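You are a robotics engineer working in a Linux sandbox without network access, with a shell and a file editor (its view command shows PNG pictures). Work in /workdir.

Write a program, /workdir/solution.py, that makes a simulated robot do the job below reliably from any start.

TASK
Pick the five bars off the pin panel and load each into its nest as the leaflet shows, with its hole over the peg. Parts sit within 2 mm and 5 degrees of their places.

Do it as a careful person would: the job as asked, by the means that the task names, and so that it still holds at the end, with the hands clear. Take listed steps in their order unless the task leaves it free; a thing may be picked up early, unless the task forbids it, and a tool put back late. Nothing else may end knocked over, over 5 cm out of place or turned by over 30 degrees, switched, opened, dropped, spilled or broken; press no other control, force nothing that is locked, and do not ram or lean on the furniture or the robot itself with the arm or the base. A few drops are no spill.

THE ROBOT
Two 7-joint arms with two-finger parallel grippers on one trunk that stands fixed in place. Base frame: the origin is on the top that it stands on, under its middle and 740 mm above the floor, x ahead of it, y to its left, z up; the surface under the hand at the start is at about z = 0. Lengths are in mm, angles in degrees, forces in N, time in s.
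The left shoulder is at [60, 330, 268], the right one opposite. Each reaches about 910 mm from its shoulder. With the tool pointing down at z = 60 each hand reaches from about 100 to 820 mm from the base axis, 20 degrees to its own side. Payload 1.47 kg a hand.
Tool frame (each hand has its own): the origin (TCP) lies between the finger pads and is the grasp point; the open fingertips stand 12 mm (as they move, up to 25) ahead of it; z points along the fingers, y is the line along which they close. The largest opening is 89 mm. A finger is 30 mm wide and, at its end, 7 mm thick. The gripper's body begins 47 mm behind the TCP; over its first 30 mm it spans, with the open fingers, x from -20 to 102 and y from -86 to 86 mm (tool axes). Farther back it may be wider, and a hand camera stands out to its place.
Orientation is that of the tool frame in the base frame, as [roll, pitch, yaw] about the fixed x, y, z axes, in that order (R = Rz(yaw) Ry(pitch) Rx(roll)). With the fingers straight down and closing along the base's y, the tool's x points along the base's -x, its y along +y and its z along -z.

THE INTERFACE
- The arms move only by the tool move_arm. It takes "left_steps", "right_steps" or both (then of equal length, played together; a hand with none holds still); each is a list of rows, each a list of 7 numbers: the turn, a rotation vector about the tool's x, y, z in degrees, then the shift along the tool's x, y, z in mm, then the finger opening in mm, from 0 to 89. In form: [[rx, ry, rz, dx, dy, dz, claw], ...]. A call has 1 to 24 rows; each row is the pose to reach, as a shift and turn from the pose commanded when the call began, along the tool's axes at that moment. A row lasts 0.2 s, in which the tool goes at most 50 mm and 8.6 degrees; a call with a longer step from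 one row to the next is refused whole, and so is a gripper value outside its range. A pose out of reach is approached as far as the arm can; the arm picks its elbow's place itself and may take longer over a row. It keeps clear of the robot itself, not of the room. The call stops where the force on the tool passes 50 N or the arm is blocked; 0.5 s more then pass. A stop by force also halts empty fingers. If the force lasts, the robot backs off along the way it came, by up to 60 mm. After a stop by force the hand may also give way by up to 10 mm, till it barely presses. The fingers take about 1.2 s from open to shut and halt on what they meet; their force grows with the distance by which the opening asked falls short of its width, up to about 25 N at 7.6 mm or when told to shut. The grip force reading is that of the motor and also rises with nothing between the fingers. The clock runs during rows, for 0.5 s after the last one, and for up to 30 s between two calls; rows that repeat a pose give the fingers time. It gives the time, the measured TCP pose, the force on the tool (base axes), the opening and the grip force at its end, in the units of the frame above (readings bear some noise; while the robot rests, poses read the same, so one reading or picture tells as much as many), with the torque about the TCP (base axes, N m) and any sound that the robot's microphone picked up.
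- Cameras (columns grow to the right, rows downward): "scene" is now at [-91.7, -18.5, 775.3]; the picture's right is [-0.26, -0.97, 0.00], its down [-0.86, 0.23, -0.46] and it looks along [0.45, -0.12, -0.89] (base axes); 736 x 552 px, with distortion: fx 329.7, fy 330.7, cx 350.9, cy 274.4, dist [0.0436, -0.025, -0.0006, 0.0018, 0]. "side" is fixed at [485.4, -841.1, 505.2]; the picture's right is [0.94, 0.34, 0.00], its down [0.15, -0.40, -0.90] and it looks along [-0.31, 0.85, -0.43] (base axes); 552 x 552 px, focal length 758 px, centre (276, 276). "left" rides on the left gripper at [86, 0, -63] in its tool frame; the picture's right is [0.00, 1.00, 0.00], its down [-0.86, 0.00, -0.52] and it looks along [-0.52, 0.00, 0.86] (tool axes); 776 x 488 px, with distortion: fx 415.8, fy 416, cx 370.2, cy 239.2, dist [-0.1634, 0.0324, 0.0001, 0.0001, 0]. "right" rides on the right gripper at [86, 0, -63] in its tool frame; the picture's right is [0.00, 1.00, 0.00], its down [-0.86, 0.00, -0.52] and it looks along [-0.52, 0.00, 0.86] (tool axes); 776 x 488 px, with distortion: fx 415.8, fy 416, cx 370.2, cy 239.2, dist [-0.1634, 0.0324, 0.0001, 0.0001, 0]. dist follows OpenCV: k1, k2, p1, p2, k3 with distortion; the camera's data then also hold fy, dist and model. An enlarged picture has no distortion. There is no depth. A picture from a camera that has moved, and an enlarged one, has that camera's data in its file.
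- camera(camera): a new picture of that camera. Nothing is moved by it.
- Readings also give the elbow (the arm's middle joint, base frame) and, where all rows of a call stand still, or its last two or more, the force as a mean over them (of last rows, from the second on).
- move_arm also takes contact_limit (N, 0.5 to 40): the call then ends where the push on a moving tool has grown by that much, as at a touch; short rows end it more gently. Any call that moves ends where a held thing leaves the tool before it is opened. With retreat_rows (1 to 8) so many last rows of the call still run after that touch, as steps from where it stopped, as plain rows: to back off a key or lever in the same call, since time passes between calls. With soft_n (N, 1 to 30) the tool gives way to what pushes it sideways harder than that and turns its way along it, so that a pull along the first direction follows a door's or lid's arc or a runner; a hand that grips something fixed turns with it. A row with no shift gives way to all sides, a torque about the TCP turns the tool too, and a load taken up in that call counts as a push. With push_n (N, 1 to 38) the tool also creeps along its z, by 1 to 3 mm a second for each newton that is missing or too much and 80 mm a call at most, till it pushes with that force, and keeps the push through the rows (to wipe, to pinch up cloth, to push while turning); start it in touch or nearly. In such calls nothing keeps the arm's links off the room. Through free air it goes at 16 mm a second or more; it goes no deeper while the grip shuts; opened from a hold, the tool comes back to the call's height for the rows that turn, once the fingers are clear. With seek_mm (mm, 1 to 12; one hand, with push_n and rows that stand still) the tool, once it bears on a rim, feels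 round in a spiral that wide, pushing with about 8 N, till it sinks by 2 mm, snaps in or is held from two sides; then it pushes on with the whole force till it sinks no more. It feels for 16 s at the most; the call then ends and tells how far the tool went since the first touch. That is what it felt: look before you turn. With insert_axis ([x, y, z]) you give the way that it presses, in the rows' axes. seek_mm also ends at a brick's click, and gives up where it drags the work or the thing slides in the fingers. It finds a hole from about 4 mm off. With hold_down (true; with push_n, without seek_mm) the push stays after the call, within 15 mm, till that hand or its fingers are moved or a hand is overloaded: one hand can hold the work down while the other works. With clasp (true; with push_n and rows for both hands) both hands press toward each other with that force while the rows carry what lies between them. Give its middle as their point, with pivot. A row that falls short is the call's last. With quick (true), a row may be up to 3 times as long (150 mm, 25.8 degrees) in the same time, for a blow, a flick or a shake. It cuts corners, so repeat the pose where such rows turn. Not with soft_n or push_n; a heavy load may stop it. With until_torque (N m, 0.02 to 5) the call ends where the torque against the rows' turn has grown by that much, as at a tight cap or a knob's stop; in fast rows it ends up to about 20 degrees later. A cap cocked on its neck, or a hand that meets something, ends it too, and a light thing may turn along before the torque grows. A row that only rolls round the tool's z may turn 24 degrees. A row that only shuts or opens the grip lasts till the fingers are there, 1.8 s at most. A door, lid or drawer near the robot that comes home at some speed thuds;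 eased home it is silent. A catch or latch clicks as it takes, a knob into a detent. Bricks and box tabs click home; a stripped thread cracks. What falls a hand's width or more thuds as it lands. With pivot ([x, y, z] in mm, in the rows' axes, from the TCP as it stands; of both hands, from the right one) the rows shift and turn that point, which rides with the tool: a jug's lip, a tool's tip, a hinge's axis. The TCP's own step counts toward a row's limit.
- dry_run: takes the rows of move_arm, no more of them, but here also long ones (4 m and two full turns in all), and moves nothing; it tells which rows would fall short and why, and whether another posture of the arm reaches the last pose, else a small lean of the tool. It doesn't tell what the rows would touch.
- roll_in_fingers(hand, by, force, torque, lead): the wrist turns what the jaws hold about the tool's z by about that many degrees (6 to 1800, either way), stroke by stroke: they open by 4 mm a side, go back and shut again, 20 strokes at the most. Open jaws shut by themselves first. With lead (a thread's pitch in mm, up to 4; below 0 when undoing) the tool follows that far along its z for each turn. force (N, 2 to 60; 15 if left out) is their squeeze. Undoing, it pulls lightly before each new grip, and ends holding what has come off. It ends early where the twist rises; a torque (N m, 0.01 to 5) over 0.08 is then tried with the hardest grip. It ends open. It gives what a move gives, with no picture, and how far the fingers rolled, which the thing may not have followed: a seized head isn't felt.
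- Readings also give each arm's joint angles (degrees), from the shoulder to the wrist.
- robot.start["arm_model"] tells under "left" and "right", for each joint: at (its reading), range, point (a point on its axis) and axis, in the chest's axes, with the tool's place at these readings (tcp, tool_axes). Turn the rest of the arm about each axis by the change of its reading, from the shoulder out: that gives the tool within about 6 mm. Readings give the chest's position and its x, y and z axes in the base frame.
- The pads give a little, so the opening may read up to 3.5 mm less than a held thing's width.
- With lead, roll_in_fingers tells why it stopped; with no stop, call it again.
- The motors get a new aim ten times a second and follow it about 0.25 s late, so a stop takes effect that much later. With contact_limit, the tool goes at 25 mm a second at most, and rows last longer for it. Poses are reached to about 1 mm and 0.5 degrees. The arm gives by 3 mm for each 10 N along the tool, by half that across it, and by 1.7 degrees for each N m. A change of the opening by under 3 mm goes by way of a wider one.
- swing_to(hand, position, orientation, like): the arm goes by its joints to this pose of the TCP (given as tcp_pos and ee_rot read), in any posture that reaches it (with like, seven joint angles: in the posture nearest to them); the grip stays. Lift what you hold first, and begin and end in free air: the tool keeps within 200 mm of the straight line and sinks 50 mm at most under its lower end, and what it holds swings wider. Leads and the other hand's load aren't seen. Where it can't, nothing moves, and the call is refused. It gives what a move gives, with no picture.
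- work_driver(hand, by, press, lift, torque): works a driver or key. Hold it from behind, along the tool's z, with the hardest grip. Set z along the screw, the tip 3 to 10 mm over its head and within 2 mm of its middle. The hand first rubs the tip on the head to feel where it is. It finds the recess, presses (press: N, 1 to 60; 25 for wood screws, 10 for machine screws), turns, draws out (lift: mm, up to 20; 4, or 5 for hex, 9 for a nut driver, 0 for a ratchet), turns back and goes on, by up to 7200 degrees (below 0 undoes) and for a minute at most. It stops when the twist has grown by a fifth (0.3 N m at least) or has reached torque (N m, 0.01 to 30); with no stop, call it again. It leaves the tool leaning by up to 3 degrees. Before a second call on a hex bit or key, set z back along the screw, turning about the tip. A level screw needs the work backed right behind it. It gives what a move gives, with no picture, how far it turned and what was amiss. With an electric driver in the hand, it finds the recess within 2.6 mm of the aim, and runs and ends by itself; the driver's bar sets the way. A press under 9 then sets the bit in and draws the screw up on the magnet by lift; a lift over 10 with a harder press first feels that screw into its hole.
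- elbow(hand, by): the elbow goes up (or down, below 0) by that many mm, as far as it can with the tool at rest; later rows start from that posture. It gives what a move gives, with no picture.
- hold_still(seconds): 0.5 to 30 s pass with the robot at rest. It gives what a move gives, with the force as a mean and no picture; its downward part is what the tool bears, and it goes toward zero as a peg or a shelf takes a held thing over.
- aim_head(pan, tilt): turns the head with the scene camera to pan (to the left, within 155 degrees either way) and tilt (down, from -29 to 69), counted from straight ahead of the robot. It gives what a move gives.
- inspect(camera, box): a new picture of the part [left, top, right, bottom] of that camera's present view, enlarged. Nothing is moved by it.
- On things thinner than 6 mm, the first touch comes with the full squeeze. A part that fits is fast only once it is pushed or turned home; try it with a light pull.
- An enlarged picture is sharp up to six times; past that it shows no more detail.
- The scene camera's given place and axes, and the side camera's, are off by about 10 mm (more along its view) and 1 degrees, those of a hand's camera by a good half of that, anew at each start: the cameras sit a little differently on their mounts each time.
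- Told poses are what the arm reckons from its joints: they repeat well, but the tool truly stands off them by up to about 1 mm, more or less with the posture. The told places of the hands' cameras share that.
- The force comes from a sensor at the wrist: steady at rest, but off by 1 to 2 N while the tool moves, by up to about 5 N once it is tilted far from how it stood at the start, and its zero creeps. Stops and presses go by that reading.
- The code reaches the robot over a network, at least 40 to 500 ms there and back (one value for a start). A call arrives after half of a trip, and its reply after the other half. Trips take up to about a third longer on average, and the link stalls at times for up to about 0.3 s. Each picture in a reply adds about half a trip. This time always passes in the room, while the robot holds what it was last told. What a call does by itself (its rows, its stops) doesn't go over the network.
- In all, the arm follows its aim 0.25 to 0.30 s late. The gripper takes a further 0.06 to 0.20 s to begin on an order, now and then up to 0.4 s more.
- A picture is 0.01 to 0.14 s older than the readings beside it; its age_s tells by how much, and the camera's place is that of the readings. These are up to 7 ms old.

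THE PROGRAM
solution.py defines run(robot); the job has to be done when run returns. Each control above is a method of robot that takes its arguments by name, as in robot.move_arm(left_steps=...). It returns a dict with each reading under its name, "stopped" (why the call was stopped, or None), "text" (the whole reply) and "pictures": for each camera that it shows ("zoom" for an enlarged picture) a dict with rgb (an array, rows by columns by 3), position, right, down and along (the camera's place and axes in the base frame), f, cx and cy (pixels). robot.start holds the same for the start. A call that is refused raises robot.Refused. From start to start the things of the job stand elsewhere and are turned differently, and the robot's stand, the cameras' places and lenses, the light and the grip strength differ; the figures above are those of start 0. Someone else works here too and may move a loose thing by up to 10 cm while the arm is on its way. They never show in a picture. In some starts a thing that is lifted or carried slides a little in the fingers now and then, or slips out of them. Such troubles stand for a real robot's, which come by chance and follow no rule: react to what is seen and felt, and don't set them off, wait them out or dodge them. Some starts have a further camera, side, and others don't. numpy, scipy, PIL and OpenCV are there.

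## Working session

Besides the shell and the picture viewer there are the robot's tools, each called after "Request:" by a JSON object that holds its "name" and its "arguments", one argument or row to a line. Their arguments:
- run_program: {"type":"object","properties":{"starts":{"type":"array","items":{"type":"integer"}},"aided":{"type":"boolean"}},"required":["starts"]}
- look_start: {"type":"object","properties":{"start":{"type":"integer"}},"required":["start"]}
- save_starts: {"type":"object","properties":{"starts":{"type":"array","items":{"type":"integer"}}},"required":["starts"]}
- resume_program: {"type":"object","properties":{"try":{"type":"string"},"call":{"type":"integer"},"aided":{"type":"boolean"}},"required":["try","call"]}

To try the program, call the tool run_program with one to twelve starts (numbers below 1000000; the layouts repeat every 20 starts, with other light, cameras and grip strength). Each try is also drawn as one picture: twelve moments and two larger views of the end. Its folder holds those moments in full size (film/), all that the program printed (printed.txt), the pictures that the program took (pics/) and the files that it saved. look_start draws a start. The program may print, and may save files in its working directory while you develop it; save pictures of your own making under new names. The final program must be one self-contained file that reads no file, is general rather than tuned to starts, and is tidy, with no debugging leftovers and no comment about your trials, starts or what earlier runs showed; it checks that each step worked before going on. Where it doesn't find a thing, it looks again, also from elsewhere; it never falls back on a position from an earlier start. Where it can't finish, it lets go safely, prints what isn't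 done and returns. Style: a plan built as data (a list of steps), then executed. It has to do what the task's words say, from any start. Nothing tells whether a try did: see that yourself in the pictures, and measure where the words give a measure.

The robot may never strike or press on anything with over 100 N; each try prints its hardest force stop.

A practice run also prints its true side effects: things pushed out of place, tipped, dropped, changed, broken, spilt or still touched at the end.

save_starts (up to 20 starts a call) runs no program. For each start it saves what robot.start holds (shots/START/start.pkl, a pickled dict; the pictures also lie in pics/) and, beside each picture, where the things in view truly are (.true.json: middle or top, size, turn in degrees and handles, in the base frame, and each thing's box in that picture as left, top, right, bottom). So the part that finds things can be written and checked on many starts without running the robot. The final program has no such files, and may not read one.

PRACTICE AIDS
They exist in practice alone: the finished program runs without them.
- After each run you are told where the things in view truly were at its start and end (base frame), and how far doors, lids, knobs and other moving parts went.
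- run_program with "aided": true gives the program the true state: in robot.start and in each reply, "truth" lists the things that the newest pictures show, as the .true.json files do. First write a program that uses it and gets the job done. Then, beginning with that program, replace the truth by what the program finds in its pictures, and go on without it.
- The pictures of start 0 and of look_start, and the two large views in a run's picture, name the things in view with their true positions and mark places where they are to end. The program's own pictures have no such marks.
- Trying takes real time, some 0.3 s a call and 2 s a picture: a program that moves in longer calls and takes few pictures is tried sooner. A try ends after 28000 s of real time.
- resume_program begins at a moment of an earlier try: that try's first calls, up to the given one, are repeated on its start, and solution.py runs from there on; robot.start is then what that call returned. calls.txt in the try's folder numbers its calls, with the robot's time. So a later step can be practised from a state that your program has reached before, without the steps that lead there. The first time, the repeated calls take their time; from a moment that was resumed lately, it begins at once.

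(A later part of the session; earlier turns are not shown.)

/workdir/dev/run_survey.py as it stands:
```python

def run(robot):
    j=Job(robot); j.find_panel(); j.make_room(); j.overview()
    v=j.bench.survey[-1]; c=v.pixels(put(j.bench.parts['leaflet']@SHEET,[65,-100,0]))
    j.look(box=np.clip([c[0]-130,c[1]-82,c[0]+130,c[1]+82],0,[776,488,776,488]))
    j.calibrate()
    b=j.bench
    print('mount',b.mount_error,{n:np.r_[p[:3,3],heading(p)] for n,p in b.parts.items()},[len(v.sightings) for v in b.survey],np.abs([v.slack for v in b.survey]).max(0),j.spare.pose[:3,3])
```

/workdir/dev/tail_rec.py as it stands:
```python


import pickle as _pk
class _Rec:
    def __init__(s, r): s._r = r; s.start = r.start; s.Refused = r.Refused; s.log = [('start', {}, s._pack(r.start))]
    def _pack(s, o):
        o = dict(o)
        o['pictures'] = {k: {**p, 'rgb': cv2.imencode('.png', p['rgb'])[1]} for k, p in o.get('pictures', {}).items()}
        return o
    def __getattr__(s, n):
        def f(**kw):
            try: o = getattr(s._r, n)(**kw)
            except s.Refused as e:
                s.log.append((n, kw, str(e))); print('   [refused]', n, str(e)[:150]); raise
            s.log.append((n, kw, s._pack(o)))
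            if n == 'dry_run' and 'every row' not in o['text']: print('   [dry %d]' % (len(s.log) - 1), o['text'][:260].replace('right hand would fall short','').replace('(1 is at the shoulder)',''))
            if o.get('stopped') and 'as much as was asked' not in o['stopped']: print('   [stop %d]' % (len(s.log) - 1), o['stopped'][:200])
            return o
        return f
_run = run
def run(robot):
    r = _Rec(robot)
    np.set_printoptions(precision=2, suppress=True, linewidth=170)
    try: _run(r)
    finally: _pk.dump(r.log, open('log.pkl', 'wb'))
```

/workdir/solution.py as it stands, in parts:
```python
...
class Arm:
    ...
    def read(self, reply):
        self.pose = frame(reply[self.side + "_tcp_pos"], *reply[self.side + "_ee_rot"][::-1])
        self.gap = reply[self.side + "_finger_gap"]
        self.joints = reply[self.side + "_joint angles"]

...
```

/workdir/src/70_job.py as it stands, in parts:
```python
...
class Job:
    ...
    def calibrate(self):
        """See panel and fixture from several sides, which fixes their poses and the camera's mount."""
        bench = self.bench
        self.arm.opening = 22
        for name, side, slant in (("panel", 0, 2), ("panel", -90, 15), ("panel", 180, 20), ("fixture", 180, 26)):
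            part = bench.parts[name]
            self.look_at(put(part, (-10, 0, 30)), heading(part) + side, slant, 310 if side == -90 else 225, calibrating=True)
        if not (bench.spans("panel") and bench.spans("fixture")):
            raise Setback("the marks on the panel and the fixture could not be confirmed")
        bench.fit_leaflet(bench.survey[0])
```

View /workdir/dev/a.png

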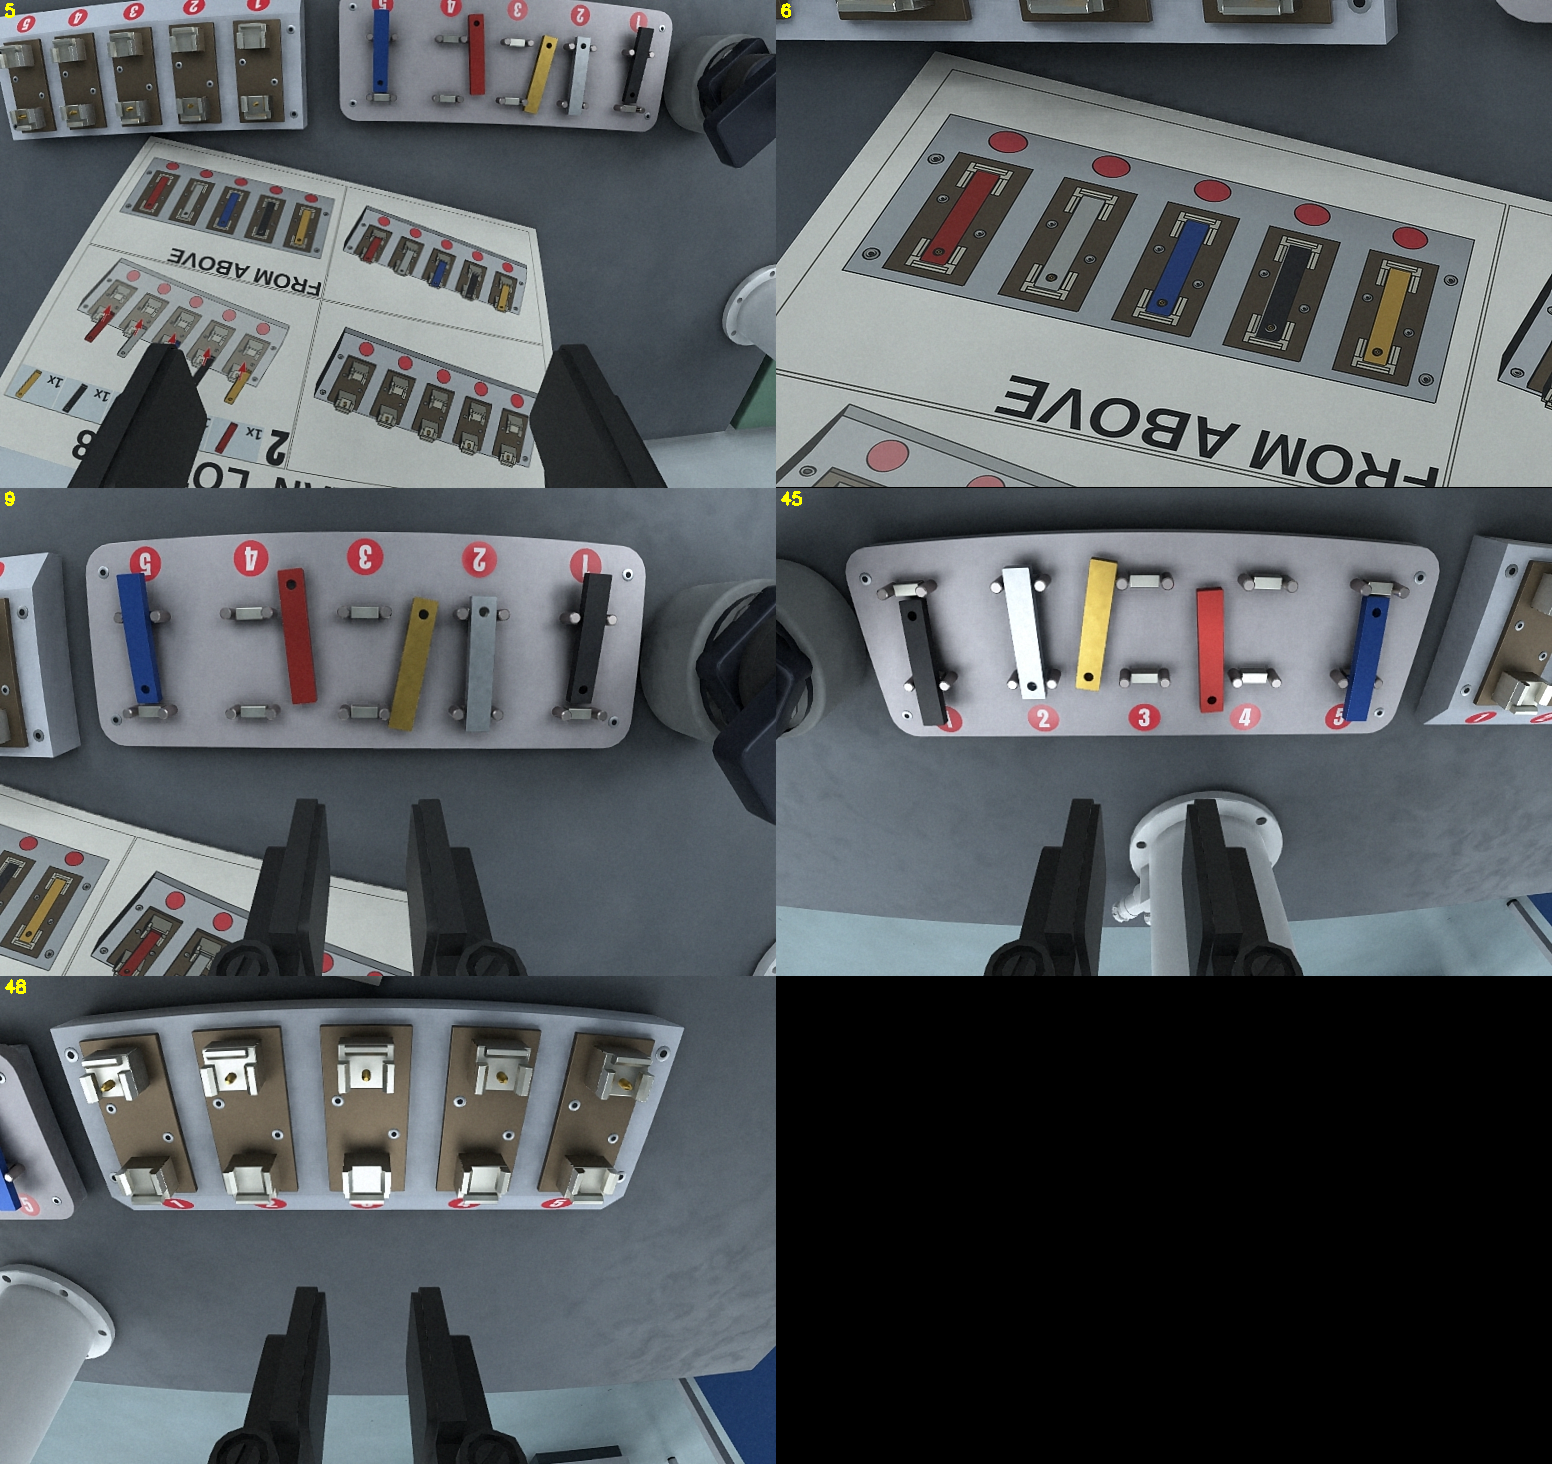

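```bash
cd /workdir && python - <<'E'
s=open('src/70_job.py').read()
s=s.replace('''(("panel", 0, 2), ("panel", -90, 15), ("panel", 180, 20), ("fixture", 180, 26))''','''(("panel", 0, 2), ("panel", 180, 20), ("fixture", 180, 26))''')
s=s.replace("310 if side == -90 else 225","225")
open('src/70_job.py','w').write(s)
s=open('dev/tail_rec.py').read()
s=s.replace("o['text'][:260]","o['text'][:150]")
open('dev/tail_rec.py','w').write(s)
E
cat src/[0-9]*.py dev/run_survey.py dev/tail_rec.py > solution.py
```

```text
(no output)
```

Request:
{"name": "run_program", "arguments": {
  "starts": [1,2,3,4,5,6,8,9,11,12,13,14]
}}

```text
start 1: the program crashed; ended at 24 s after 21 calls; force stops 0; side effects: none; picture: runs/008_start1/film.png
truly, at the start (base frame, mm): drilled brass bar middle [161.0, -158.0, 34.0], turned 135.0 degrees; drilled black bar middle [102.0, -79.0, 27.0], turned -43.0 degrees; drilled blue bar middle [247.0, -240.0, 34.0], turned -45.0 degrees; drilled steel bar middle [120.0, -113.0, 34.0], turned 135.0 degrees; drilled red bar middle [222.0, -212.0, 27.0], turned 136.0 degrees; leaflet middle [427.0, -114.0, 133.0], turned -49.0 degrees
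truly, at the end (base frame, mm): drilled brass bar middle [161.0, -158.0, 34.0], turned 135.0 degrees; drilled black bar middle [102.0, -79.0, 27.0], turned -43.0 degrees; drilled blue bar middle [247.0, -240.0, 34.0], turned -45.0 degrees; drilled steel bar middle [120.0, -113.0, 34.0], turned 135.0 degrees; drilled red bar middle [222.0, -212.0, 27.0], turned 136.0 degrees; leaflet middle [427.0, -114.0, 133.0], turned -49.0 degrees
   [dry 9] : row 11, 12, 13, 14, 23, 24 (row 11: the arm would meet the robot's body; short by 0.0 mm and 58.0 degrees; another postur
   [dry 10] : row 13, 14, 15, 16, 17, 18, 21, 23, 24 (row 13: the arm would meet the robot's body; short by 3.0 mm and 69.0 degrees; an
   [dry 11] : row 12, 13, 14, 24 (row 12: joint 2, 7 at its end ; short by 1.0 mm and 41.0 degrees; another postu
   [dry 12] : row 15, 16, 17, 18, 19, 20, 21, 22, 23, 24 (row 15: the arm would meet the robot's body; short by 0.0 mm and 119.0 degree
Traceback (most recent call last):
  File "solution.py", line 715, in run
    try: _run(r)
         ~~~~^^^
  File "solution.py", line 686, in run
    j=Job(robot); j.find_panel(); j.make_room(); j.overview()
                                                 ~~~~~~~~~~^^
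  File "solution.py", line 671, in overview
    raise Setback("not found: " + ", ".join(missing))
<run_path>.Setback: not found: fixture

start 2: the program ran to its end; ended at 26 s after 20 calls; force stops 0; side effects: none; picture: runs/008_start2/film.png
truly, at the start (base frame, mm): drilled brass bar middle [170.0, -145.0, 32.0], turned 131.0 degrees; drilled black bar middle [110.0, -89.0, 27.0], turned -28.0 degrees; drilled blue bar middle [223.0, -234.0, 27.0], turned -43.0 degrees; drilled steel bar middle [144.0, -119.0, 27.0], turned 131.0 degrees; drilled red bar middle [205.0, -198.0, 34.0], turned 135.0 degrees; leaflet middle [437.0, -111.0, 133.0], turned -28.0 degrees
truly, at the end (base frame, mm): drilled brass bar middle [170.0, -145.0, 32.0], turned 131.0 degrees; drilled black bar middle [110.0, -89.0, 27.0], turned -28.0 degrees; drilled blue bar middle [223.0, -234.0, 27.0], turned -43.0 degrees; drilled steel bar middle [144.0, -119.0, 27.0], turned 131.0 degrees; drilled red bar middle [205.0, -198.0, 34.0], turned 135.0 degrees; leaflet middle [437.0, -111.0, 133.0], turned -28.0 degrees
   [dry 3] : row 10, 11, 12, 13 (row 10: joint 1, 7 at its end ; short by 0.0 mm and 59.0 degrees; another postu
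   [dry 4] : row 11, 12, 13, 14, 15, 16 (row 11: the arm would meet the robot's body; short by 4.0 mm and 75.0 degrees; another postur
   [dry 5] : row 10, 11, 12, 13 (row 10: the arm would meet the robot's body; short by 0.0 mm and 59.0 degrees; another posture of the
   [dry 6] : row 14, 15, 16, 17, 18, 19, 20 (row 14: the arm would meet the robot's body; short by 0.0 mm and 137.0 degrees; another p
mount [ 6.5   0.68 -1.02  0.58 -0.63  0.26] {'panel': array([ 162.45, -155.77,   -0.05,   45.04]), 'fixture': array([ 412.24, -400.94,    0.02,   45.03]), 'leaflet': array([ 391.81, -196.04,    0.  ,   62.09])} [10, 12, 13, 13] [0.08 0.05 0.15 0.04 0.02 0.04] [289.5 137.6 469.6]

start 3: the program crashed; ended at 34 s after 30 calls; force stops 0; side effects: none; picture: runs/008_start3/film.png
truly, at the start (base frame, mm): drilled brass bar middle [168.0, -182.0, 27.0], turned 125.0 degrees; drilled black bar middle [78.0, -71.0, 34.0], turned -45.0 degrees; drilled blue bar middle [255.0, -232.0, 34.0], turned -44.0 degrees; drilled steel bar middle [102.0, -94.0, 27.0], turned 131.0 degrees; drilled red bar middle [210.0, -222.0, 27.0], turned 141.0 degrees; leaflet middle [410.0, -121.0, 133.0], turned -50.0 degrees
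truly, at the end (base frame, mm): drilled brass bar middle [168.0, -182.0, 27.0], turned 125.0 degrees; drilled black bar middle [78.0, -71.0, 34.0], turned -45.0 degrees; drilled blue bar middle [255.0, -232.0, 34.0], turned -44.0 degrees; drilled steel bar middle [102.0, -94.0, 27.0], turned 131.0 degrees; drilled red bar middle [210.0, -222.0, 27.0], turned 141.0 degrees; leaflet middle [410.0, -121.0, 133.0], turned -50.0 degrees
   [dry 3] : row 10, 11, 12, 13, 14 (row 10: the arm would meet the robot's body; short by 0.0 mm and 73.0 degrees; another posture of
   [dry 4] : row 11, 12, 13, 14, 15, 16, 17 (row 11: the arm would meet the robot's body; short by 4.0 mm and 89.0 degrees; another po
   [dry 5] : row 10, 11, 12, 13, 14 (row 10: the arm would meet the robot's body; short by 0.0 mm and 74.0 degrees; another posture of
   [dry 6] : row 14, 15, 16, 17, 18, 19, 20, 21 (row 14: the arm would meet the robot's body; short by 0.0 mm and 154.0 degrees; anoth
   [dry 13] : row 11, 12, 13, 14, 23, 24 (row 11: the arm would meet the robot's body; short by 0.0 mm and 57.0 degrees; another postur
   [dry 14] : row 13, 14, 15, 16, 17, 18, 19, 20, 21, 22, 23, 24 (row 13: the arm would meet the robot's body; short by 3.0 mm and 71.0
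   [dry 15] : row 12, 13, 14, 24 (row 12: joint 2, 7 at its end ; short by 1.0 mm and 50.0 degrees; another postu
   [dry 16] : row 15, 16, 17, 18, 19, 20, 21, 22 (row 15: the arm would meet the robot's body; short by 0.0 mm and 130.0 degrees; anoth
Traceback (most recent call last):
  File "solution.py", line 715, in run
    try: _run(r)
         ~~~~^^^
  File "solution.py", line 689, in run
    j.calibrate()
    ~~~~~~~~~~~^^
  File "solution.py", line 681, in calibrate
    raise Setback("the marks on the panel and the fixture could not be confirmed")
<run_path>.Setback: the marks on the panel and the fixture could not be confirmed

start 4: the program ran to its end; ended at 26 s after 16 calls; force stops 0; side effects: none; picture: runs/008_start4/film.png
truly, at the start (base frame, mm): drilled brass bar middle [205.0, 75.0, 34.0], turned 90.0 degrees; drilled black bar middle [212.0, 169.0, 27.0], turned -84.0 degrees; drilled blue bar middle [196.0, -19.0, 27.0], turned -95.0 degrees; drilled steel bar middle [205.0, 135.0, 34.0], turned 90.0 degrees; drilled red bar middle [205.0, 36.0, 27.0], turned 91.0 degrees; leaflet middle [489.0, -142.0, 133.0], turned -102.0 degrees
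truly, at the end (base frame, mm): drilled brass bar middle [205.0, 75.0, 34.0], turned 90.0 degrees; drilled black bar middle [212.0, 169.0, 27.0], turned -84.0 degrees; drilled blue bar middle [196.0, -19.0, 27.0], turned -95.0 degrees; drilled steel bar middle [205.0, 135.0, 34.0], turned 90.0 degrees; drilled red bar middle [205.0, 36.0, 27.0], turned 91.0 degrees; leaflet middle [489.0, -142.0, 133.0], turned -102.0 degrees
mount [ 4.97  2.57  0.43  0.26 -0.55 -0.27] {'panel': array([205.33,  75.08,   0.03,  -0.02]), 'fixture': array([ 208.14, -274.93,    0.03,   -0.05]), 'leaflet': array([ 394.72, -122.74,    0.  ,  -11.33])} [10, 11, 11, 6] [0.28 0.18 0.63 0.03 0.06 0.03] [319.5 480.3 470.4]

start 5: the program ran to its end; ended at 25 s after 20 calls; force stops 0; side effects: none; picture: runs/008_start5/film.png
truly, at the start (base frame, mm): drilled brass bar middle [139.0, -145.0, 27.0], turned 130.0 degrees; drilled black bar middle [78.0, -71.0, 34.0], turned -45.0 degrees; drilled blue bar middle [235.0, -214.0, 27.0], turned -39.0 degrees; drilled steel bar middle [100.0, -96.0, 27.0], turned 131.0 degrees; drilled red bar middle [207.0, -196.0, 34.0], turned 133.0 degrees; leaflet middle [407.0, -123.0, 133.0], turned -36.0 degrees
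truly, at the end (base frame, mm): drilled brass bar middle [139.0, -145.0, 27.0], turned 130.0 degrees; drilled black bar middle [78.0, -71.0, 34.0], turned -45.0 degrees; drilled blue bar middle [235.0, -214.0, 27.0], turned -39.0 degrees; drilled steel bar middle [100.0, -96.0, 27.0], turned 131.0 degrees; drilled red bar middle [207.0, -196.0, 34.0], turned 133.0 degrees; leaflet middle [407.0, -123.0, 133.0], turned -36.0 degrees
   [dry 3] : row 10, 11, 12, 13 (row 10: joint 1, 7 at its end ; short by 0.0 mm and 64.0 degrees; another postu
   [dry 4] : row 11, 12, 13, 14, 15, 16 (row 11: the arm would meet the robot's body; short by 4.0 mm and 77.0 degrees; another postur
   [dry 5] : row 10, 11, 12, 13 (row 10: joint 1, 7 at its end ; short by 0.0 mm and 70.0 degrees; another postu
   [dry 6] : row 14, 15, 16, 17, 18, 19, 20 (row 14: the arm would meet the robot's body; short by 0.0 mm and 135.0 degrees; another p
mount [4.78 1.88 5.3  0.   0.23 0.13] {'panel': array([ 162.67, -154.82,    0.05,   45.09]), 'fixture': array([ 412.6 , -399.94,    0.01,   45.04]), 'leaflet': array([ 351.58, -201.29,    0.  ,   54.91])} [9, 12, 11, 10] [0.19 0.33 0.21 0.12 0.05 0.05] [272.1 118.8 470. ]

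start 6: the program ran to its end; ended at 42 s after 113 calls; force stops 0; side effects: none; picture: runs/008_start6/film.png
truly, at the start (base frame, mm): drilled brass bar middle [193.0, -4.0, 27.0], turned 77.0 degrees; drilled black bar middle [190.0, 97.0, 33.0], turned -85.0 degrees; drilled blue bar middle [205.0, -145.0, 34.0], turned -90.0 degrees; drilled steel bar middle [205.0, 35.0, 34.0], turned 90.0 degrees; drilled red bar middle [213.0, -53.0, 27.0], turned 92.0 degrees; leaflet middle [500.0, -296.0, 133.0], turned -75.0 degrees
truly, at the end (base frame, mm): drilled brass bar middle [193.0, -4.0, 27.0], turned 77.0 degrees; drilled black bar middle [190.0, 97.0, 33.0], turned -85.0 degrees; drilled blue bar middle [205.0, -145.0, 34.0], turned -90.0 degrees; drilled steel bar middle [205.0, 35.0, 34.0], turned 90.0 degrees; drilled red bar middle [213.0, -53.0, 27.0], turned 92.0 degrees; leaflet middle [500.0, -296.0, 133.0], turned -75.0 degrees
: joint 2, 7 at its end ; short by 2.0 mm and 71.0 degrees; another posture of the ar
   [dry 98] : row 17, 18, 19, 20, 21, 22, 23, 24 (row 17: the arm would meet the robot's body; short by 12.0 mm and 163.0 degrees; anot
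   [dry 99] : row 4, 24 (row 4: the arm would meet the robot's body; short by 12.0 mm and 6.0 degrees; another posture of the arm reach
   [dry 100] : row 2, 3, 4, 5, 6, 7, 8, 9, 10, 11, 12, 13, 14, 15, 18 (row 2: the arm would meet the robot's body; short by 24.0 mm and 
   [dry 101] : row 24 (row 24: joint 2, 7 at its end ; short by 1.0 mm and 80.0 degrees; another posture of the ar
   [dry 102] : row 17, 18, 19, 20, 21, 22, 23, 24 (row 17: the arm would meet the robot's body; short by 12.0 mm and 163.0 degrees; anot
   [dry 103] : row 4, 24 (row 4: the arm would meet the robot's body; short by 12.0 mm and 6.0 degrees; another posture of the arm reach
   [dry 104] : row 2, 3, 4, 5, 6, 7, 8, 9, 10, 11, 12, 13, 14, 15, 18 (row 2: the arm would meet the robot's body; short by 31.0 mm and 
   [dry 105] : row 24 (row 24: joint 2, 7 at its end ; short by 1.0 mm and 80.0 degrees; another posture of the ar
   [dry 106] : row 17, 18, 19, 20, 21, 22, 23, 24 (row 17: the arm would meet the robot's body; short by 12.0 mm and 162.0 degrees; anot
   [dry 107] : row 24 (row 24: the arm would meet the robot's body; short by 2.0 mm and 50.0 degrees; another posture of the arm reaches
   [dry 108] : row 2, 3, 4, 5, 6, 7, 8, 9, 10, 11, 12, 13, 14, 15, 16, 17 (row 2: the arm would meet the robot's body; short by 24.0 mm 
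   [dry 109] : row 24 (row 24: the arm would meet the robot's body; short by 0.0 mm and 49.0 degrees; another posture of the arm reaches
   [dry 110] : row 17, 18, 19, 20, 21, 22, 23, 24 (row 17: the arm would meet the robot's body; short by 12.0 mm and 162.0 degrees; anot
   [dry 111] : row 24 (row 24: the arm would meet the robot's body; short by 2.0 mm and 50.0 degrees; another posture of the arm reaches
   [dry 112] : row 2, 3, 4, 5, 6, 7, 8, 9, 10, 11, 12, 13, 14, 15, 16, 17 (row 2: the arm would meet the robot's body; short by 31.0 mm 
   [dry 113] : row 24 (row 24: the arm would meet the robot's body; short by 0.0 mm and 49.0 degrees; another posture of the arm reaches
mount [ 0.05  0.2   3.94  0.31 -0.18 -0.38] {'panel': array([205.9 , -25.84,   0.06,  -0.12]), 'fixture': array([ 208.  , -375.98,   -0.01,   -0.14]), 'leaflet': array([ 408.13, -323.62,    0.  ,   15.66])} [10, 12] [0.05 0.17 0.02 0.04 0.01 0.02] [320.  479.2 470.4]

start 8: the program ran to its end; ended at 28 s after 16 calls; force stops 0; side effects: none; picture: runs/008_start8/film.png
truly, at the start (base frame, mm): drilled brass bar middle [163.0, -156.0, 34.0], turned 135.0 degrees; drilled black bar middle [96.0, -102.0, 27.0], turned -49.0 degrees; drilled blue bar middle [247.0, -242.0, 34.0], turned -43.0 degrees; drilled steel bar middle [143.0, -118.0, 27.0], turned 130.0 degrees; drilled red bar middle [198.0, -175.0, 27.0], turned 138.0 degrees; leaflet middle [431.0, -63.0, 133.0], turned -45.0 degrees
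truly, at the end (base frame, mm): drilled brass bar middle [163.0, -156.0, 34.0], turned 135.0 degrees; drilled black bar middle [96.0, -102.0, 27.0], turned -49.0 degrees; drilled blue bar middle [247.0, -242.0, 34.0], turned -43.0 degrees; drilled steel bar middle [143.0, -118.0, 27.0], turned 130.0 degrees; drilled red bar middle [198.0, -175.0, 27.0], turned 138.0 degrees; leaflet middle [431.0, -63.0, 133.0], turned -45.0 degrees
mount [-1.62 -3.83  1.83 -0.27  0.12  0.43] {'panel': array([ 163.07, -155.74,   -0.06,   45.  ]), 'fixture': array([ 412.55, -401.16,    0.1 ,   44.94]), 'leaflet': array([ 363.51, -131.13,    0.  ,   45.02])} [5, 12, 11, 9] [0.14 0.3  0.11 0.11 0.02 0.02] [290.2 136.1 470.1]

start 9: the program ran to its end; ended at 30 s after 73 calls; force stops 0; side effects: none; picture: runs/008_start9/film.png
truly, at the start (base frame, mm): drilled brass bar middle [216.0, 75.0, 34.0], turned 90.0 degrees; drilled black bar middle [205.0, 195.0, 34.0], turned -90.0 degrees; drilled blue bar middle [205.0, -45.0, 34.0], turned -90.0 degrees; drilled steel bar middle [205.0, 135.0, 34.0], turned 90.0 degrees; drilled red bar middle [205.0, 15.0, 34.0], turned 90.0 degrees; leaflet middle [481.0, -174.0, 133.0], turned -93.0 degrees
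truly, at the end (base frame, mm): drilled brass bar middle [216.0, 75.0, 34.0], turned 90.0 degrees; drilled black bar middle [205.0, 195.0, 34.0], turned -90.0 degrees; drilled blue bar middle [205.0, -45.0, 34.0], turned -90.0 degrees; drilled steel bar middle [205.0, 135.0, 34.0], turned 90.0 degrees; drilled red bar middle [205.0, 15.0, 34.0], turned 90.0 degrees; leaflet middle [481.0, -174.0, 133.0], turned -93.0 degrees
 (row 17: joint 2, 7 at its end ; short by 1.0 mm and 65.0 degree
   [dry 55] : row 24 (row 24: joint 2, 7 at its end ; short by 3.0 mm and 73.0 degrees; another posture of the ar
   [dry 56] : row 17, 18, 19, 20, 21, 22, 23, 24 (row 17: joint 2, 7 at its end ; short by 1.0 mm and 59.0 degree
   [dry 57] : row 24 (row 24: joint 2, 7 at its end ; short by 2.0 mm and 74.0 degrees; another posture of the ar
   [dry 58] : row 17, 18, 19, 20, 21, 22, 23, 24 (row 17: joint 2, 7 at its end ; short by 5.0 mm and 67.0 degree
   [dry 59] : row 24 (row 24: joint 2, 7 at its end ; short by 4.0 mm and 84.0 degrees; another posture of the ar
   [dry 60] : row 17, 18, 19, 20, 21, 22, 23, 24 (row 17: joint 2, 7 at its end ; short by 1.0 mm and 66.0 degree
   [dry 61] : row 24 (row 24: joint 2, 7 at its end ; short by 2.0 mm and 85.0 degrees; another posture of the ar
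   [dry 62] : row 17, 18, 19, 20, 21, 22, 23, 24 (row 17: joint 2, 7 at its end ; short by 0.0 mm and 66.0 degree
   [dry 63] : row 24 (row 24: joint 2, 7 at its end ; short by 4.0 mm and 84.0 degrees; another posture of the ar
   [dry 64] : row 17, 18, 19, 20, 21, 22, 23, 24 (row 17: joint 2, 7 at its end ; short by 2.0 mm and 61.0 degree
   [dry 65] : row 24 (row 24: joint 2, 7 at its end ; short by 2.0 mm and 85.0 degrees; another posture of the ar
   [dry 66] : row 17, 18, 19, 20, 21, 22, 23, 24 (row 17: joint 2, 7 at its end ; short by 1.0 mm and 65.0 degree
   [dry 67] : row 24 (row 24: joint 2, 7 at its end ; short by 2.0 mm and 46.0 degrees; another posture of the ar
   [dry 68] : row 17, 18, 19, 20, 21, 22, 23, 24 (row 17: joint 2, 7 at its end ; short by 0.0 mm and 63.0 degree
   [dry 69] : row 24 (row 24: joint 2, 7 at its end ; short by 1.0 mm and 47.0 degrees; another posture of the ar
   [dry 70] : row 17, 18, 19, 20, 21, 22, 23, 24 (row 17: joint 2, 7 at its end ; short by 0.0 mm and 64.0 degree
   [dry 71] : row 24 (row 24: joint 2, 7 at its end ; short by 2.0 mm and 46.0 degrees; another posture of the ar
   [dry 72] : row 18, 19, 20, 21, 22, 23, 24 (row 18: joint 2, 7 at its end ; short by 4.0 mm and 56.0 degrees; a
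   [dry 73] : row 24 (row 24: joint 2, 7 at its end ; short by 1.0 mm and 47.0 degrees; another posture of the ar
mount [-0.22  6.44 -0.14 -0.23 -0.58  0.26] {'panel': array([206.83,  76.47,  -0.06,  -0.35]), 'fixture': array([ 207.68, -273.52,    0.01,   -0.37]), 'leaflet': array([ 385.66, -170.37,    0.  ,   -2.62])} [10, 12] [0.09 0.07 0.19 0.03 0.01 0.01] [319.8 481.  470.1]

start 11: the program crashed; ended at 16 s after 73 calls; force stops 0; side effects: none; picture: runs/008_start11/film.png
truly, at the start (base frame, mm): drilled brass bar middle [215.0, 99.0, 27.0], turned 97.0 degrees; drilled black bar middle [192.0, 178.0, 27.0], turned -76.0 degrees; drilled blue bar middle [205.0, -45.0, 34.0], turned -90.0 degrees; drilled steel bar middle [205.0, 135.0, 34.0], turned 90.0 degrees; drilled red bar middle [191.0, -5.0, 27.0], turned 94.0 degrees; leaflet middle [465.0, -152.0, 133.0], turned -104.0 degrees
truly, at the end (base frame, mm): drilled brass bar middle [215.0, 99.0, 27.0], turned 97.0 degrees; drilled black bar middle [192.0, 178.0, 27.0], turned -76.0 degrees; drilled blue bar middle [205.0, -45.0, 34.0], turned -90.0 degrees; drilled steel bar middle [205.0, 135.0, 34.0], turned 90.0 degrees; drilled red bar middle [191.0, -5.0, 27.0], turned 94.0 degrees; leaflet middle [465.0, -152.0, 133.0], turned -104.0 degrees
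end ; short by 1.0 mm and 73.0 degrees; another posture of the ar
   [dry 58] : row 17, 18, 19, 20, 21, 22, 23, 24 (row 17: joint 2, 7 at its end ; short by 5.0 mm and 68.0 degree
   [dry 59] : row 24 (row 24: joint 2, 7 at its end ; short by 4.0 mm and 84.0 degrees; another posture of the ar
   [dry 60] : row 17, 18, 19, 20, 21, 22, 23, 24 (row 17: joint 2, 7 at its end ; short by 1.0 mm and 66.0 degree
   [dry 61] : row 24 (row 24: joint 2, 7 at its end ; short by 1.0 mm and 85.0 degrees; another posture of the ar
   [dry 62] : row 17, 18, 19, 20, 21, 22, 23, 24 (row 17: joint 2, 7 at its end ; short by 1.0 mm and 68.0 degree
   [dry 63] : row 24 (row 24: joint 2, 7 at its end ; short by 4.0 mm and 84.0 degrees; another posture of the ar
   [dry 64] : row 17, 18, 19, 20, 21, 22, 23, 24 (row 17: joint 2, 7 at its end ; short by 2.0 mm and 61.0 degree
   [dry 65] : row 24 (row 24: joint 2, 7 at its end ; short by 1.0 mm and 85.0 degrees; another posture of the ar
   [dry 66] : row 17, 18, 19, 20, 21, 22, 23, 24 (row 17: joint 2, 7 at its end ; short by 0.0 mm and 67.0 degree
   [dry 67] : row 24 (row 24: joint 2, 7 at its end ; short by 2.0 mm and 45.0 degrees; another posture of the ar
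   [dry 68] : row 17, 18, 19, 20, 21, 22, 23, 24 (row 17: joint 2, 7 at its end ; short by 0.0 mm and 64.0 degree
   [dry 69] : row 24 (row 24: joint 2, 7 at its end ; short by 1.0 mm and 45.0 degrees; another posture of the ar
   [dry 70] : row 17, 18, 19, 20, 21, 22, 23, 24 (row 17: joint 7 at its end ; short by 0.0 mm and 66.0 degrees; 
   [dry 71] : row 24 (row 24: joint 2, 7 at its end ; short by 3.0 mm and 44.0 degrees; another posture of the ar
   [dry 72] : row 18, 19, 20, 21, 22, 23, 24 (row 18: joint 2, 7 at its end ; short by 4.0 mm and 56.0 degrees; a
   [dry 73] : row 24 (row 24: joint 2, 7 at its end ; short by 1.0 mm and 45.0 degrees; another posture of the ar
Traceback (most recent call last):
  File "solution.py", line 715, in run
    try: _run(r)
         ~~~~^^^
  File "solution.py", line 689, in run
    j.calibrate()
    ~~~~~~~~~~~^^
  File "solution.py", line 681, in calibrate
    raise Setback("the marks on the panel and the fixture could not be confirmed")
<run_path>.Setback: the marks on the panel and the fixture could not be confirmed

start 12: the program crashed; ended at 22 s after 113 calls; force stops 0; side effects: none; picture: runs/008_start12/film.png
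truly, at the start (base frame, mm): drilled brass bar middle [205.0, -25.0, 34.0], turned 90.0 degrees; drilled black bar middle [205.0, 95.0, 34.0], turned -90.0 degrees; drilled blue bar middle [205.0, -145.0, 34.0], turned -90.0 degrees; drilled steel bar middle [192.0, 55.0, 27.0], turned 75.0 degrees; drilled red bar middle [205.0, -85.0, 34.0], turned 90.0 degrees; leaflet middle [512.0, -254.0, 133.0], turned -78.0 degrees
truly, at the end (base frame, mm): drilled brass bar middle [205.0, -25.0, 34.0], turned 90.0 degrees; drilled black bar middle [205.0, 95.0, 34.0], turned -90.0 degrees; drilled blue bar middle [205.0, -145.0, 34.0], turned -90.0 degrees; drilled steel bar middle [192.0, 55.0, 27.0], turned 75.0 degrees; drilled red bar middle [205.0, -85.0, 34.0], turned 90.0 degrees; leaflet middle [512.0, -254.0, 133.0], turned -78.0 degrees
.0 degrees; another posture of the ar
   [dry 100] : row 2, 3, 4, 5, 6, 7, 8, 9, 10, 11, 12, 13, 14, 15, 16, 17, 18, 19, 20, 21, 22, 23, 24 (row 2: the arm would meet the rob
   [dry 101] : row 24 (row 24: joint 2, 7 at its end ; short by 2.0 mm and 79.0 degrees; another posture of the ar
   [dry 102] : row 17, 18, 19, 20, 21, 22, 23, 24 (row 17: the arm would meet the robot's body; short by 13.0 mm and 162.0 degrees; anot
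   [dry 103] : row 24 (row 24: joint 2, 7 at its end ; short by 3.0 mm and 79.0 degrees; another posture of the ar
   [dry 104] : row 2, 3, 4, 5, 6, 7, 8, 9, 10, 11, 12, 13, 14, 15, 16, 17, 18 (row 2: the arm would meet the robot's body; short by 33.0
   [dry 105] : row 24 (row 24: joint 2, 7 at its end ; short by 2.0 mm and 79.0 degrees; another posture of the ar
   [dry 106] : row 17, 18, 19, 20, 21, 22, 23, 24 (row 17: the arm would meet the robot's body; short by 12.0 mm and 161.0 degrees; anot
   [dry 107] : row 24 (row 24: the arm would meet the robot's body; short by 2.0 mm and 49.0 degrees; another posture of the arm reaches
   [dry 108] : row 2, 3, 4, 5, 6, 7, 8, 9, 10, 11, 12, 13, 14, 15, 16, 17, 18, 19, 20, 21, 22, 23, 24 (row 2: the arm would meet the rob
   [dry 109] : row 24 (row 24: the arm would meet the robot's body; short by 0.0 mm and 48.0 degrees; another posture of the arm reaches
   [dry 110] : row 17, 18, 19, 20, 21, 22, 23, 24 (row 17: the arm would meet the robot's body; short by 12.0 mm and 161.0 degrees; anot
   [dry 111] : row 24 (row 24: the arm would meet the robot's body; short by 2.0 mm and 49.0 degrees; another posture of the arm reaches
   [dry 112] : row 2, 3, 4, 5, 6, 7, 8, 9, 10, 11, 12, 13, 14, 15, 16, 17, 18, 19, 20, 21, 22, 23, 24 (row 2: the arm would meet the rob
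   [dry 113] : row 24 (row 24: the arm would meet the robot's body; short by 0.0 mm and 48.0 degrees; another posture of the arm reaches
Traceback (most recent call last):
  File "solution.py", line 715, in run
    try: _run(r)
         ~~~~^^^
  File "solution.py", line 689, in run
    j.calibrate()
    ~~~~~~~~~~~^^
  File "solution.py", line 681, in calibrate
    raise Setback("the marks on the panel and the fixture could not be confirmed")
<run_path>.Setback: the marks on the panel and the fixture could not be confirmed

start 13: the program ran to its end; ended at 26 s after 16 calls; force stops 0; side effects: none; picture: runs/008_start13/film.png
truly, at the start (base frame, mm): drilled brass bar middle [198.0, -120.0, 34.0], turned 135.0 degrees; drilled black bar middle [113.0, -35.0, 34.0], turned -45.0 degrees; drilled blue bar middle [267.0, -190.0, 27.0], turned -44.0 degrees; drilled steel bar middle [161.0, -101.0, 27.0], turned 139.0 degrees; drilled red bar middle [240.0, -163.0, 34.0], turned 135.0 degrees; leaflet middle [436.0, -33.0, 133.0], turned -59.0 degrees
truly, at the end (base frame, mm): drilled brass bar middle [198.0, -120.0, 34.0], turned 135.0 degrees; drilled black bar middle [113.0, -35.0, 34.0], turned -45.0 degrees; drilled blue bar middle [267.0, -190.0, 27.0], turned -44.0 degrees; drilled steel bar middle [161.0, -101.0, 27.0], turned 139.0 degrees; drilled red bar middle [240.0, -163.0, 34.0], turned 135.0 degrees; leaflet middle [436.0, -33.0, 133.0], turned -59.0 degrees
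mount [-2.55 -3.19 -3.99  0.75 -0.    0.36] {'panel': array([ 197.72, -120.22,   -0.01,   45.04]), 'fixture': array([ 447.47, -365.46,   -0.04,   45.03]), 'leaflet': array([353.89, -82.54,   0.  ,  31.7 ])} [10, 12, 12, 16] [0.12 0.09 0.07 0.05 0.03 0.02] [319.3 180.2 469.7]

start 14: the program crashed; ended at 42 s after 57 calls; force stops 0; side effects: none; picture: runs/008_start14/film.png
truly, at the start (base frame, mm): drilled brass bar middle [218.0, -4.0, 27.0], turned 87.0 degrees; drilled black bar middle [205.0, 95.0, 34.0], turned -90.0 degrees; drilled blue bar middle [215.0, -120.0, 27.0], turned -98.0 degrees; drilled steel bar middle [205.0, 35.0, 34.0], turned 90.0 degrees; drilled red bar middle [217.0, -63.0, 27.0], turned 86.0 degrees; leaflet middle [519.0, -314.0, 133.0], turned -74.0 degrees
truly, at the end (base frame, mm): drilled brass bar middle [218.0, -4.0, 27.0], turned 87.0 degrees; drilled black bar middle [205.0, 95.0, 34.0], turned -90.0 degrees; drilled blue bar middle [215.0, -120.0, 27.0], turned -98.0 degrees; drilled steel bar middle [205.0, 35.0, 34.0], turned 90.0 degrees; drilled red bar middle [217.0, -63.0, 27.0], turned 86.0 degrees; leaflet middle [519.0, -314.0, 133.0], turned -74.0 degrees
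row 4, 5, 6, 7, 8, 9, 10, 11, 12, 13, 14, 15, 16, 17, 18, 19, 20, 21, 22, 23, 24 (row 4: the arm would meet the robot's b
   [dry 38] : row 24 (row 24: the arm would meet the robot's body; short by 0.0 mm and 92.0 degrees; another posture of the arm reaches
   [dry 39] : row 19, 20, 21, 22, 23, 24 (row 19: the arm would meet the robot's body; short by 7.0 mm and 0.0 degrees; another posture
   [dry 40] : row 24 (row 24: the arm would meet the robot's body; short by 3.0 mm and 91.0 degrees; another posture of the arm reaches
   [dry 41] : row 5, 6, 7, 8, 9, 10, 11, 12, 13, 14, 15, 16, 17, 18, 19, 20, 21, 22, 23, 24 (row 5: the arm would meet the robot's body
   [dry 42] : row 24 (row 24: the arm would meet the robot's body; short by 0.0 mm and 92.0 degrees; another posture of the arm reaches
   [dry 43] : row 17, 18, 19, 20, 21, 22, 23, 24 (row 17: the arm would meet the robot's body; short by 5.0 mm and 20.0 degrees; anothe
   [dry 44] : row 8, 9, 10, 11, 12, 13, 14, 15, 16, 17, 18, 19, 20, 21, 22, 23, 24 (row 8: the arm would meet the robot's body; short b
   [dry 45] : row 4, 5, 6, 7, 8, 9, 10, 11, 12, 13, 14, 15, 16, 17, 18, 19, 20, 21, 22, 23, 24 (row 4: the arm would meet the robot's b
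   [dry 46] : row 3, 4, 5, 6, 7, 8, 9, 10, 11, 12, 13, 14, 15, 16, 17, 18, 19, 20, 21, 22, 23, 24 (row 3: the arm would meet the robot'
   [dry 47] : row 13, 17, 18, 19, 20, 21, 22, 23, 24 (row 13: the arm would meet the robot's body; short by 0.0 mm and 18.0 degrees; an
   [dry 48] : row 8, 9, 10, 11, 12, 13, 14, 15, 16, 17, 18, 19, 20, 21, 22, 23, 24 (row 8: the arm would meet the robot's body; short b
   [dry 49] : row 4, 5, 6, 7, 8, 9, 10, 11, 12, 13, 14, 15, 16, 17, 18, 19, 20, 21, 22, 23, 24 (row 4: the arm would meet the robot's b
   [dry 50] : row 3, 4, 5, 6, 7, 8, 9, 10, 11, 12, 13, 14, 15, 16, 17, 18, 19, 20, 21, 22, 23, 24 (row 3: the arm would meet the robot'
Traceback (most recent call last):
  File "solution.py", line 715, in run
    try: _run(r)
         ~~~~^^^
  File "solution.py", line 689, in run
    j.calibrate()
    ~~~~~~~~~~~^^
  File "solution.py", line 681, in calibrate
    raise Setback("the marks on the panel and the fixture could not be confirmed")
<run_path>.Setback: the marks on the panel and the fixture could not be confirmed
```

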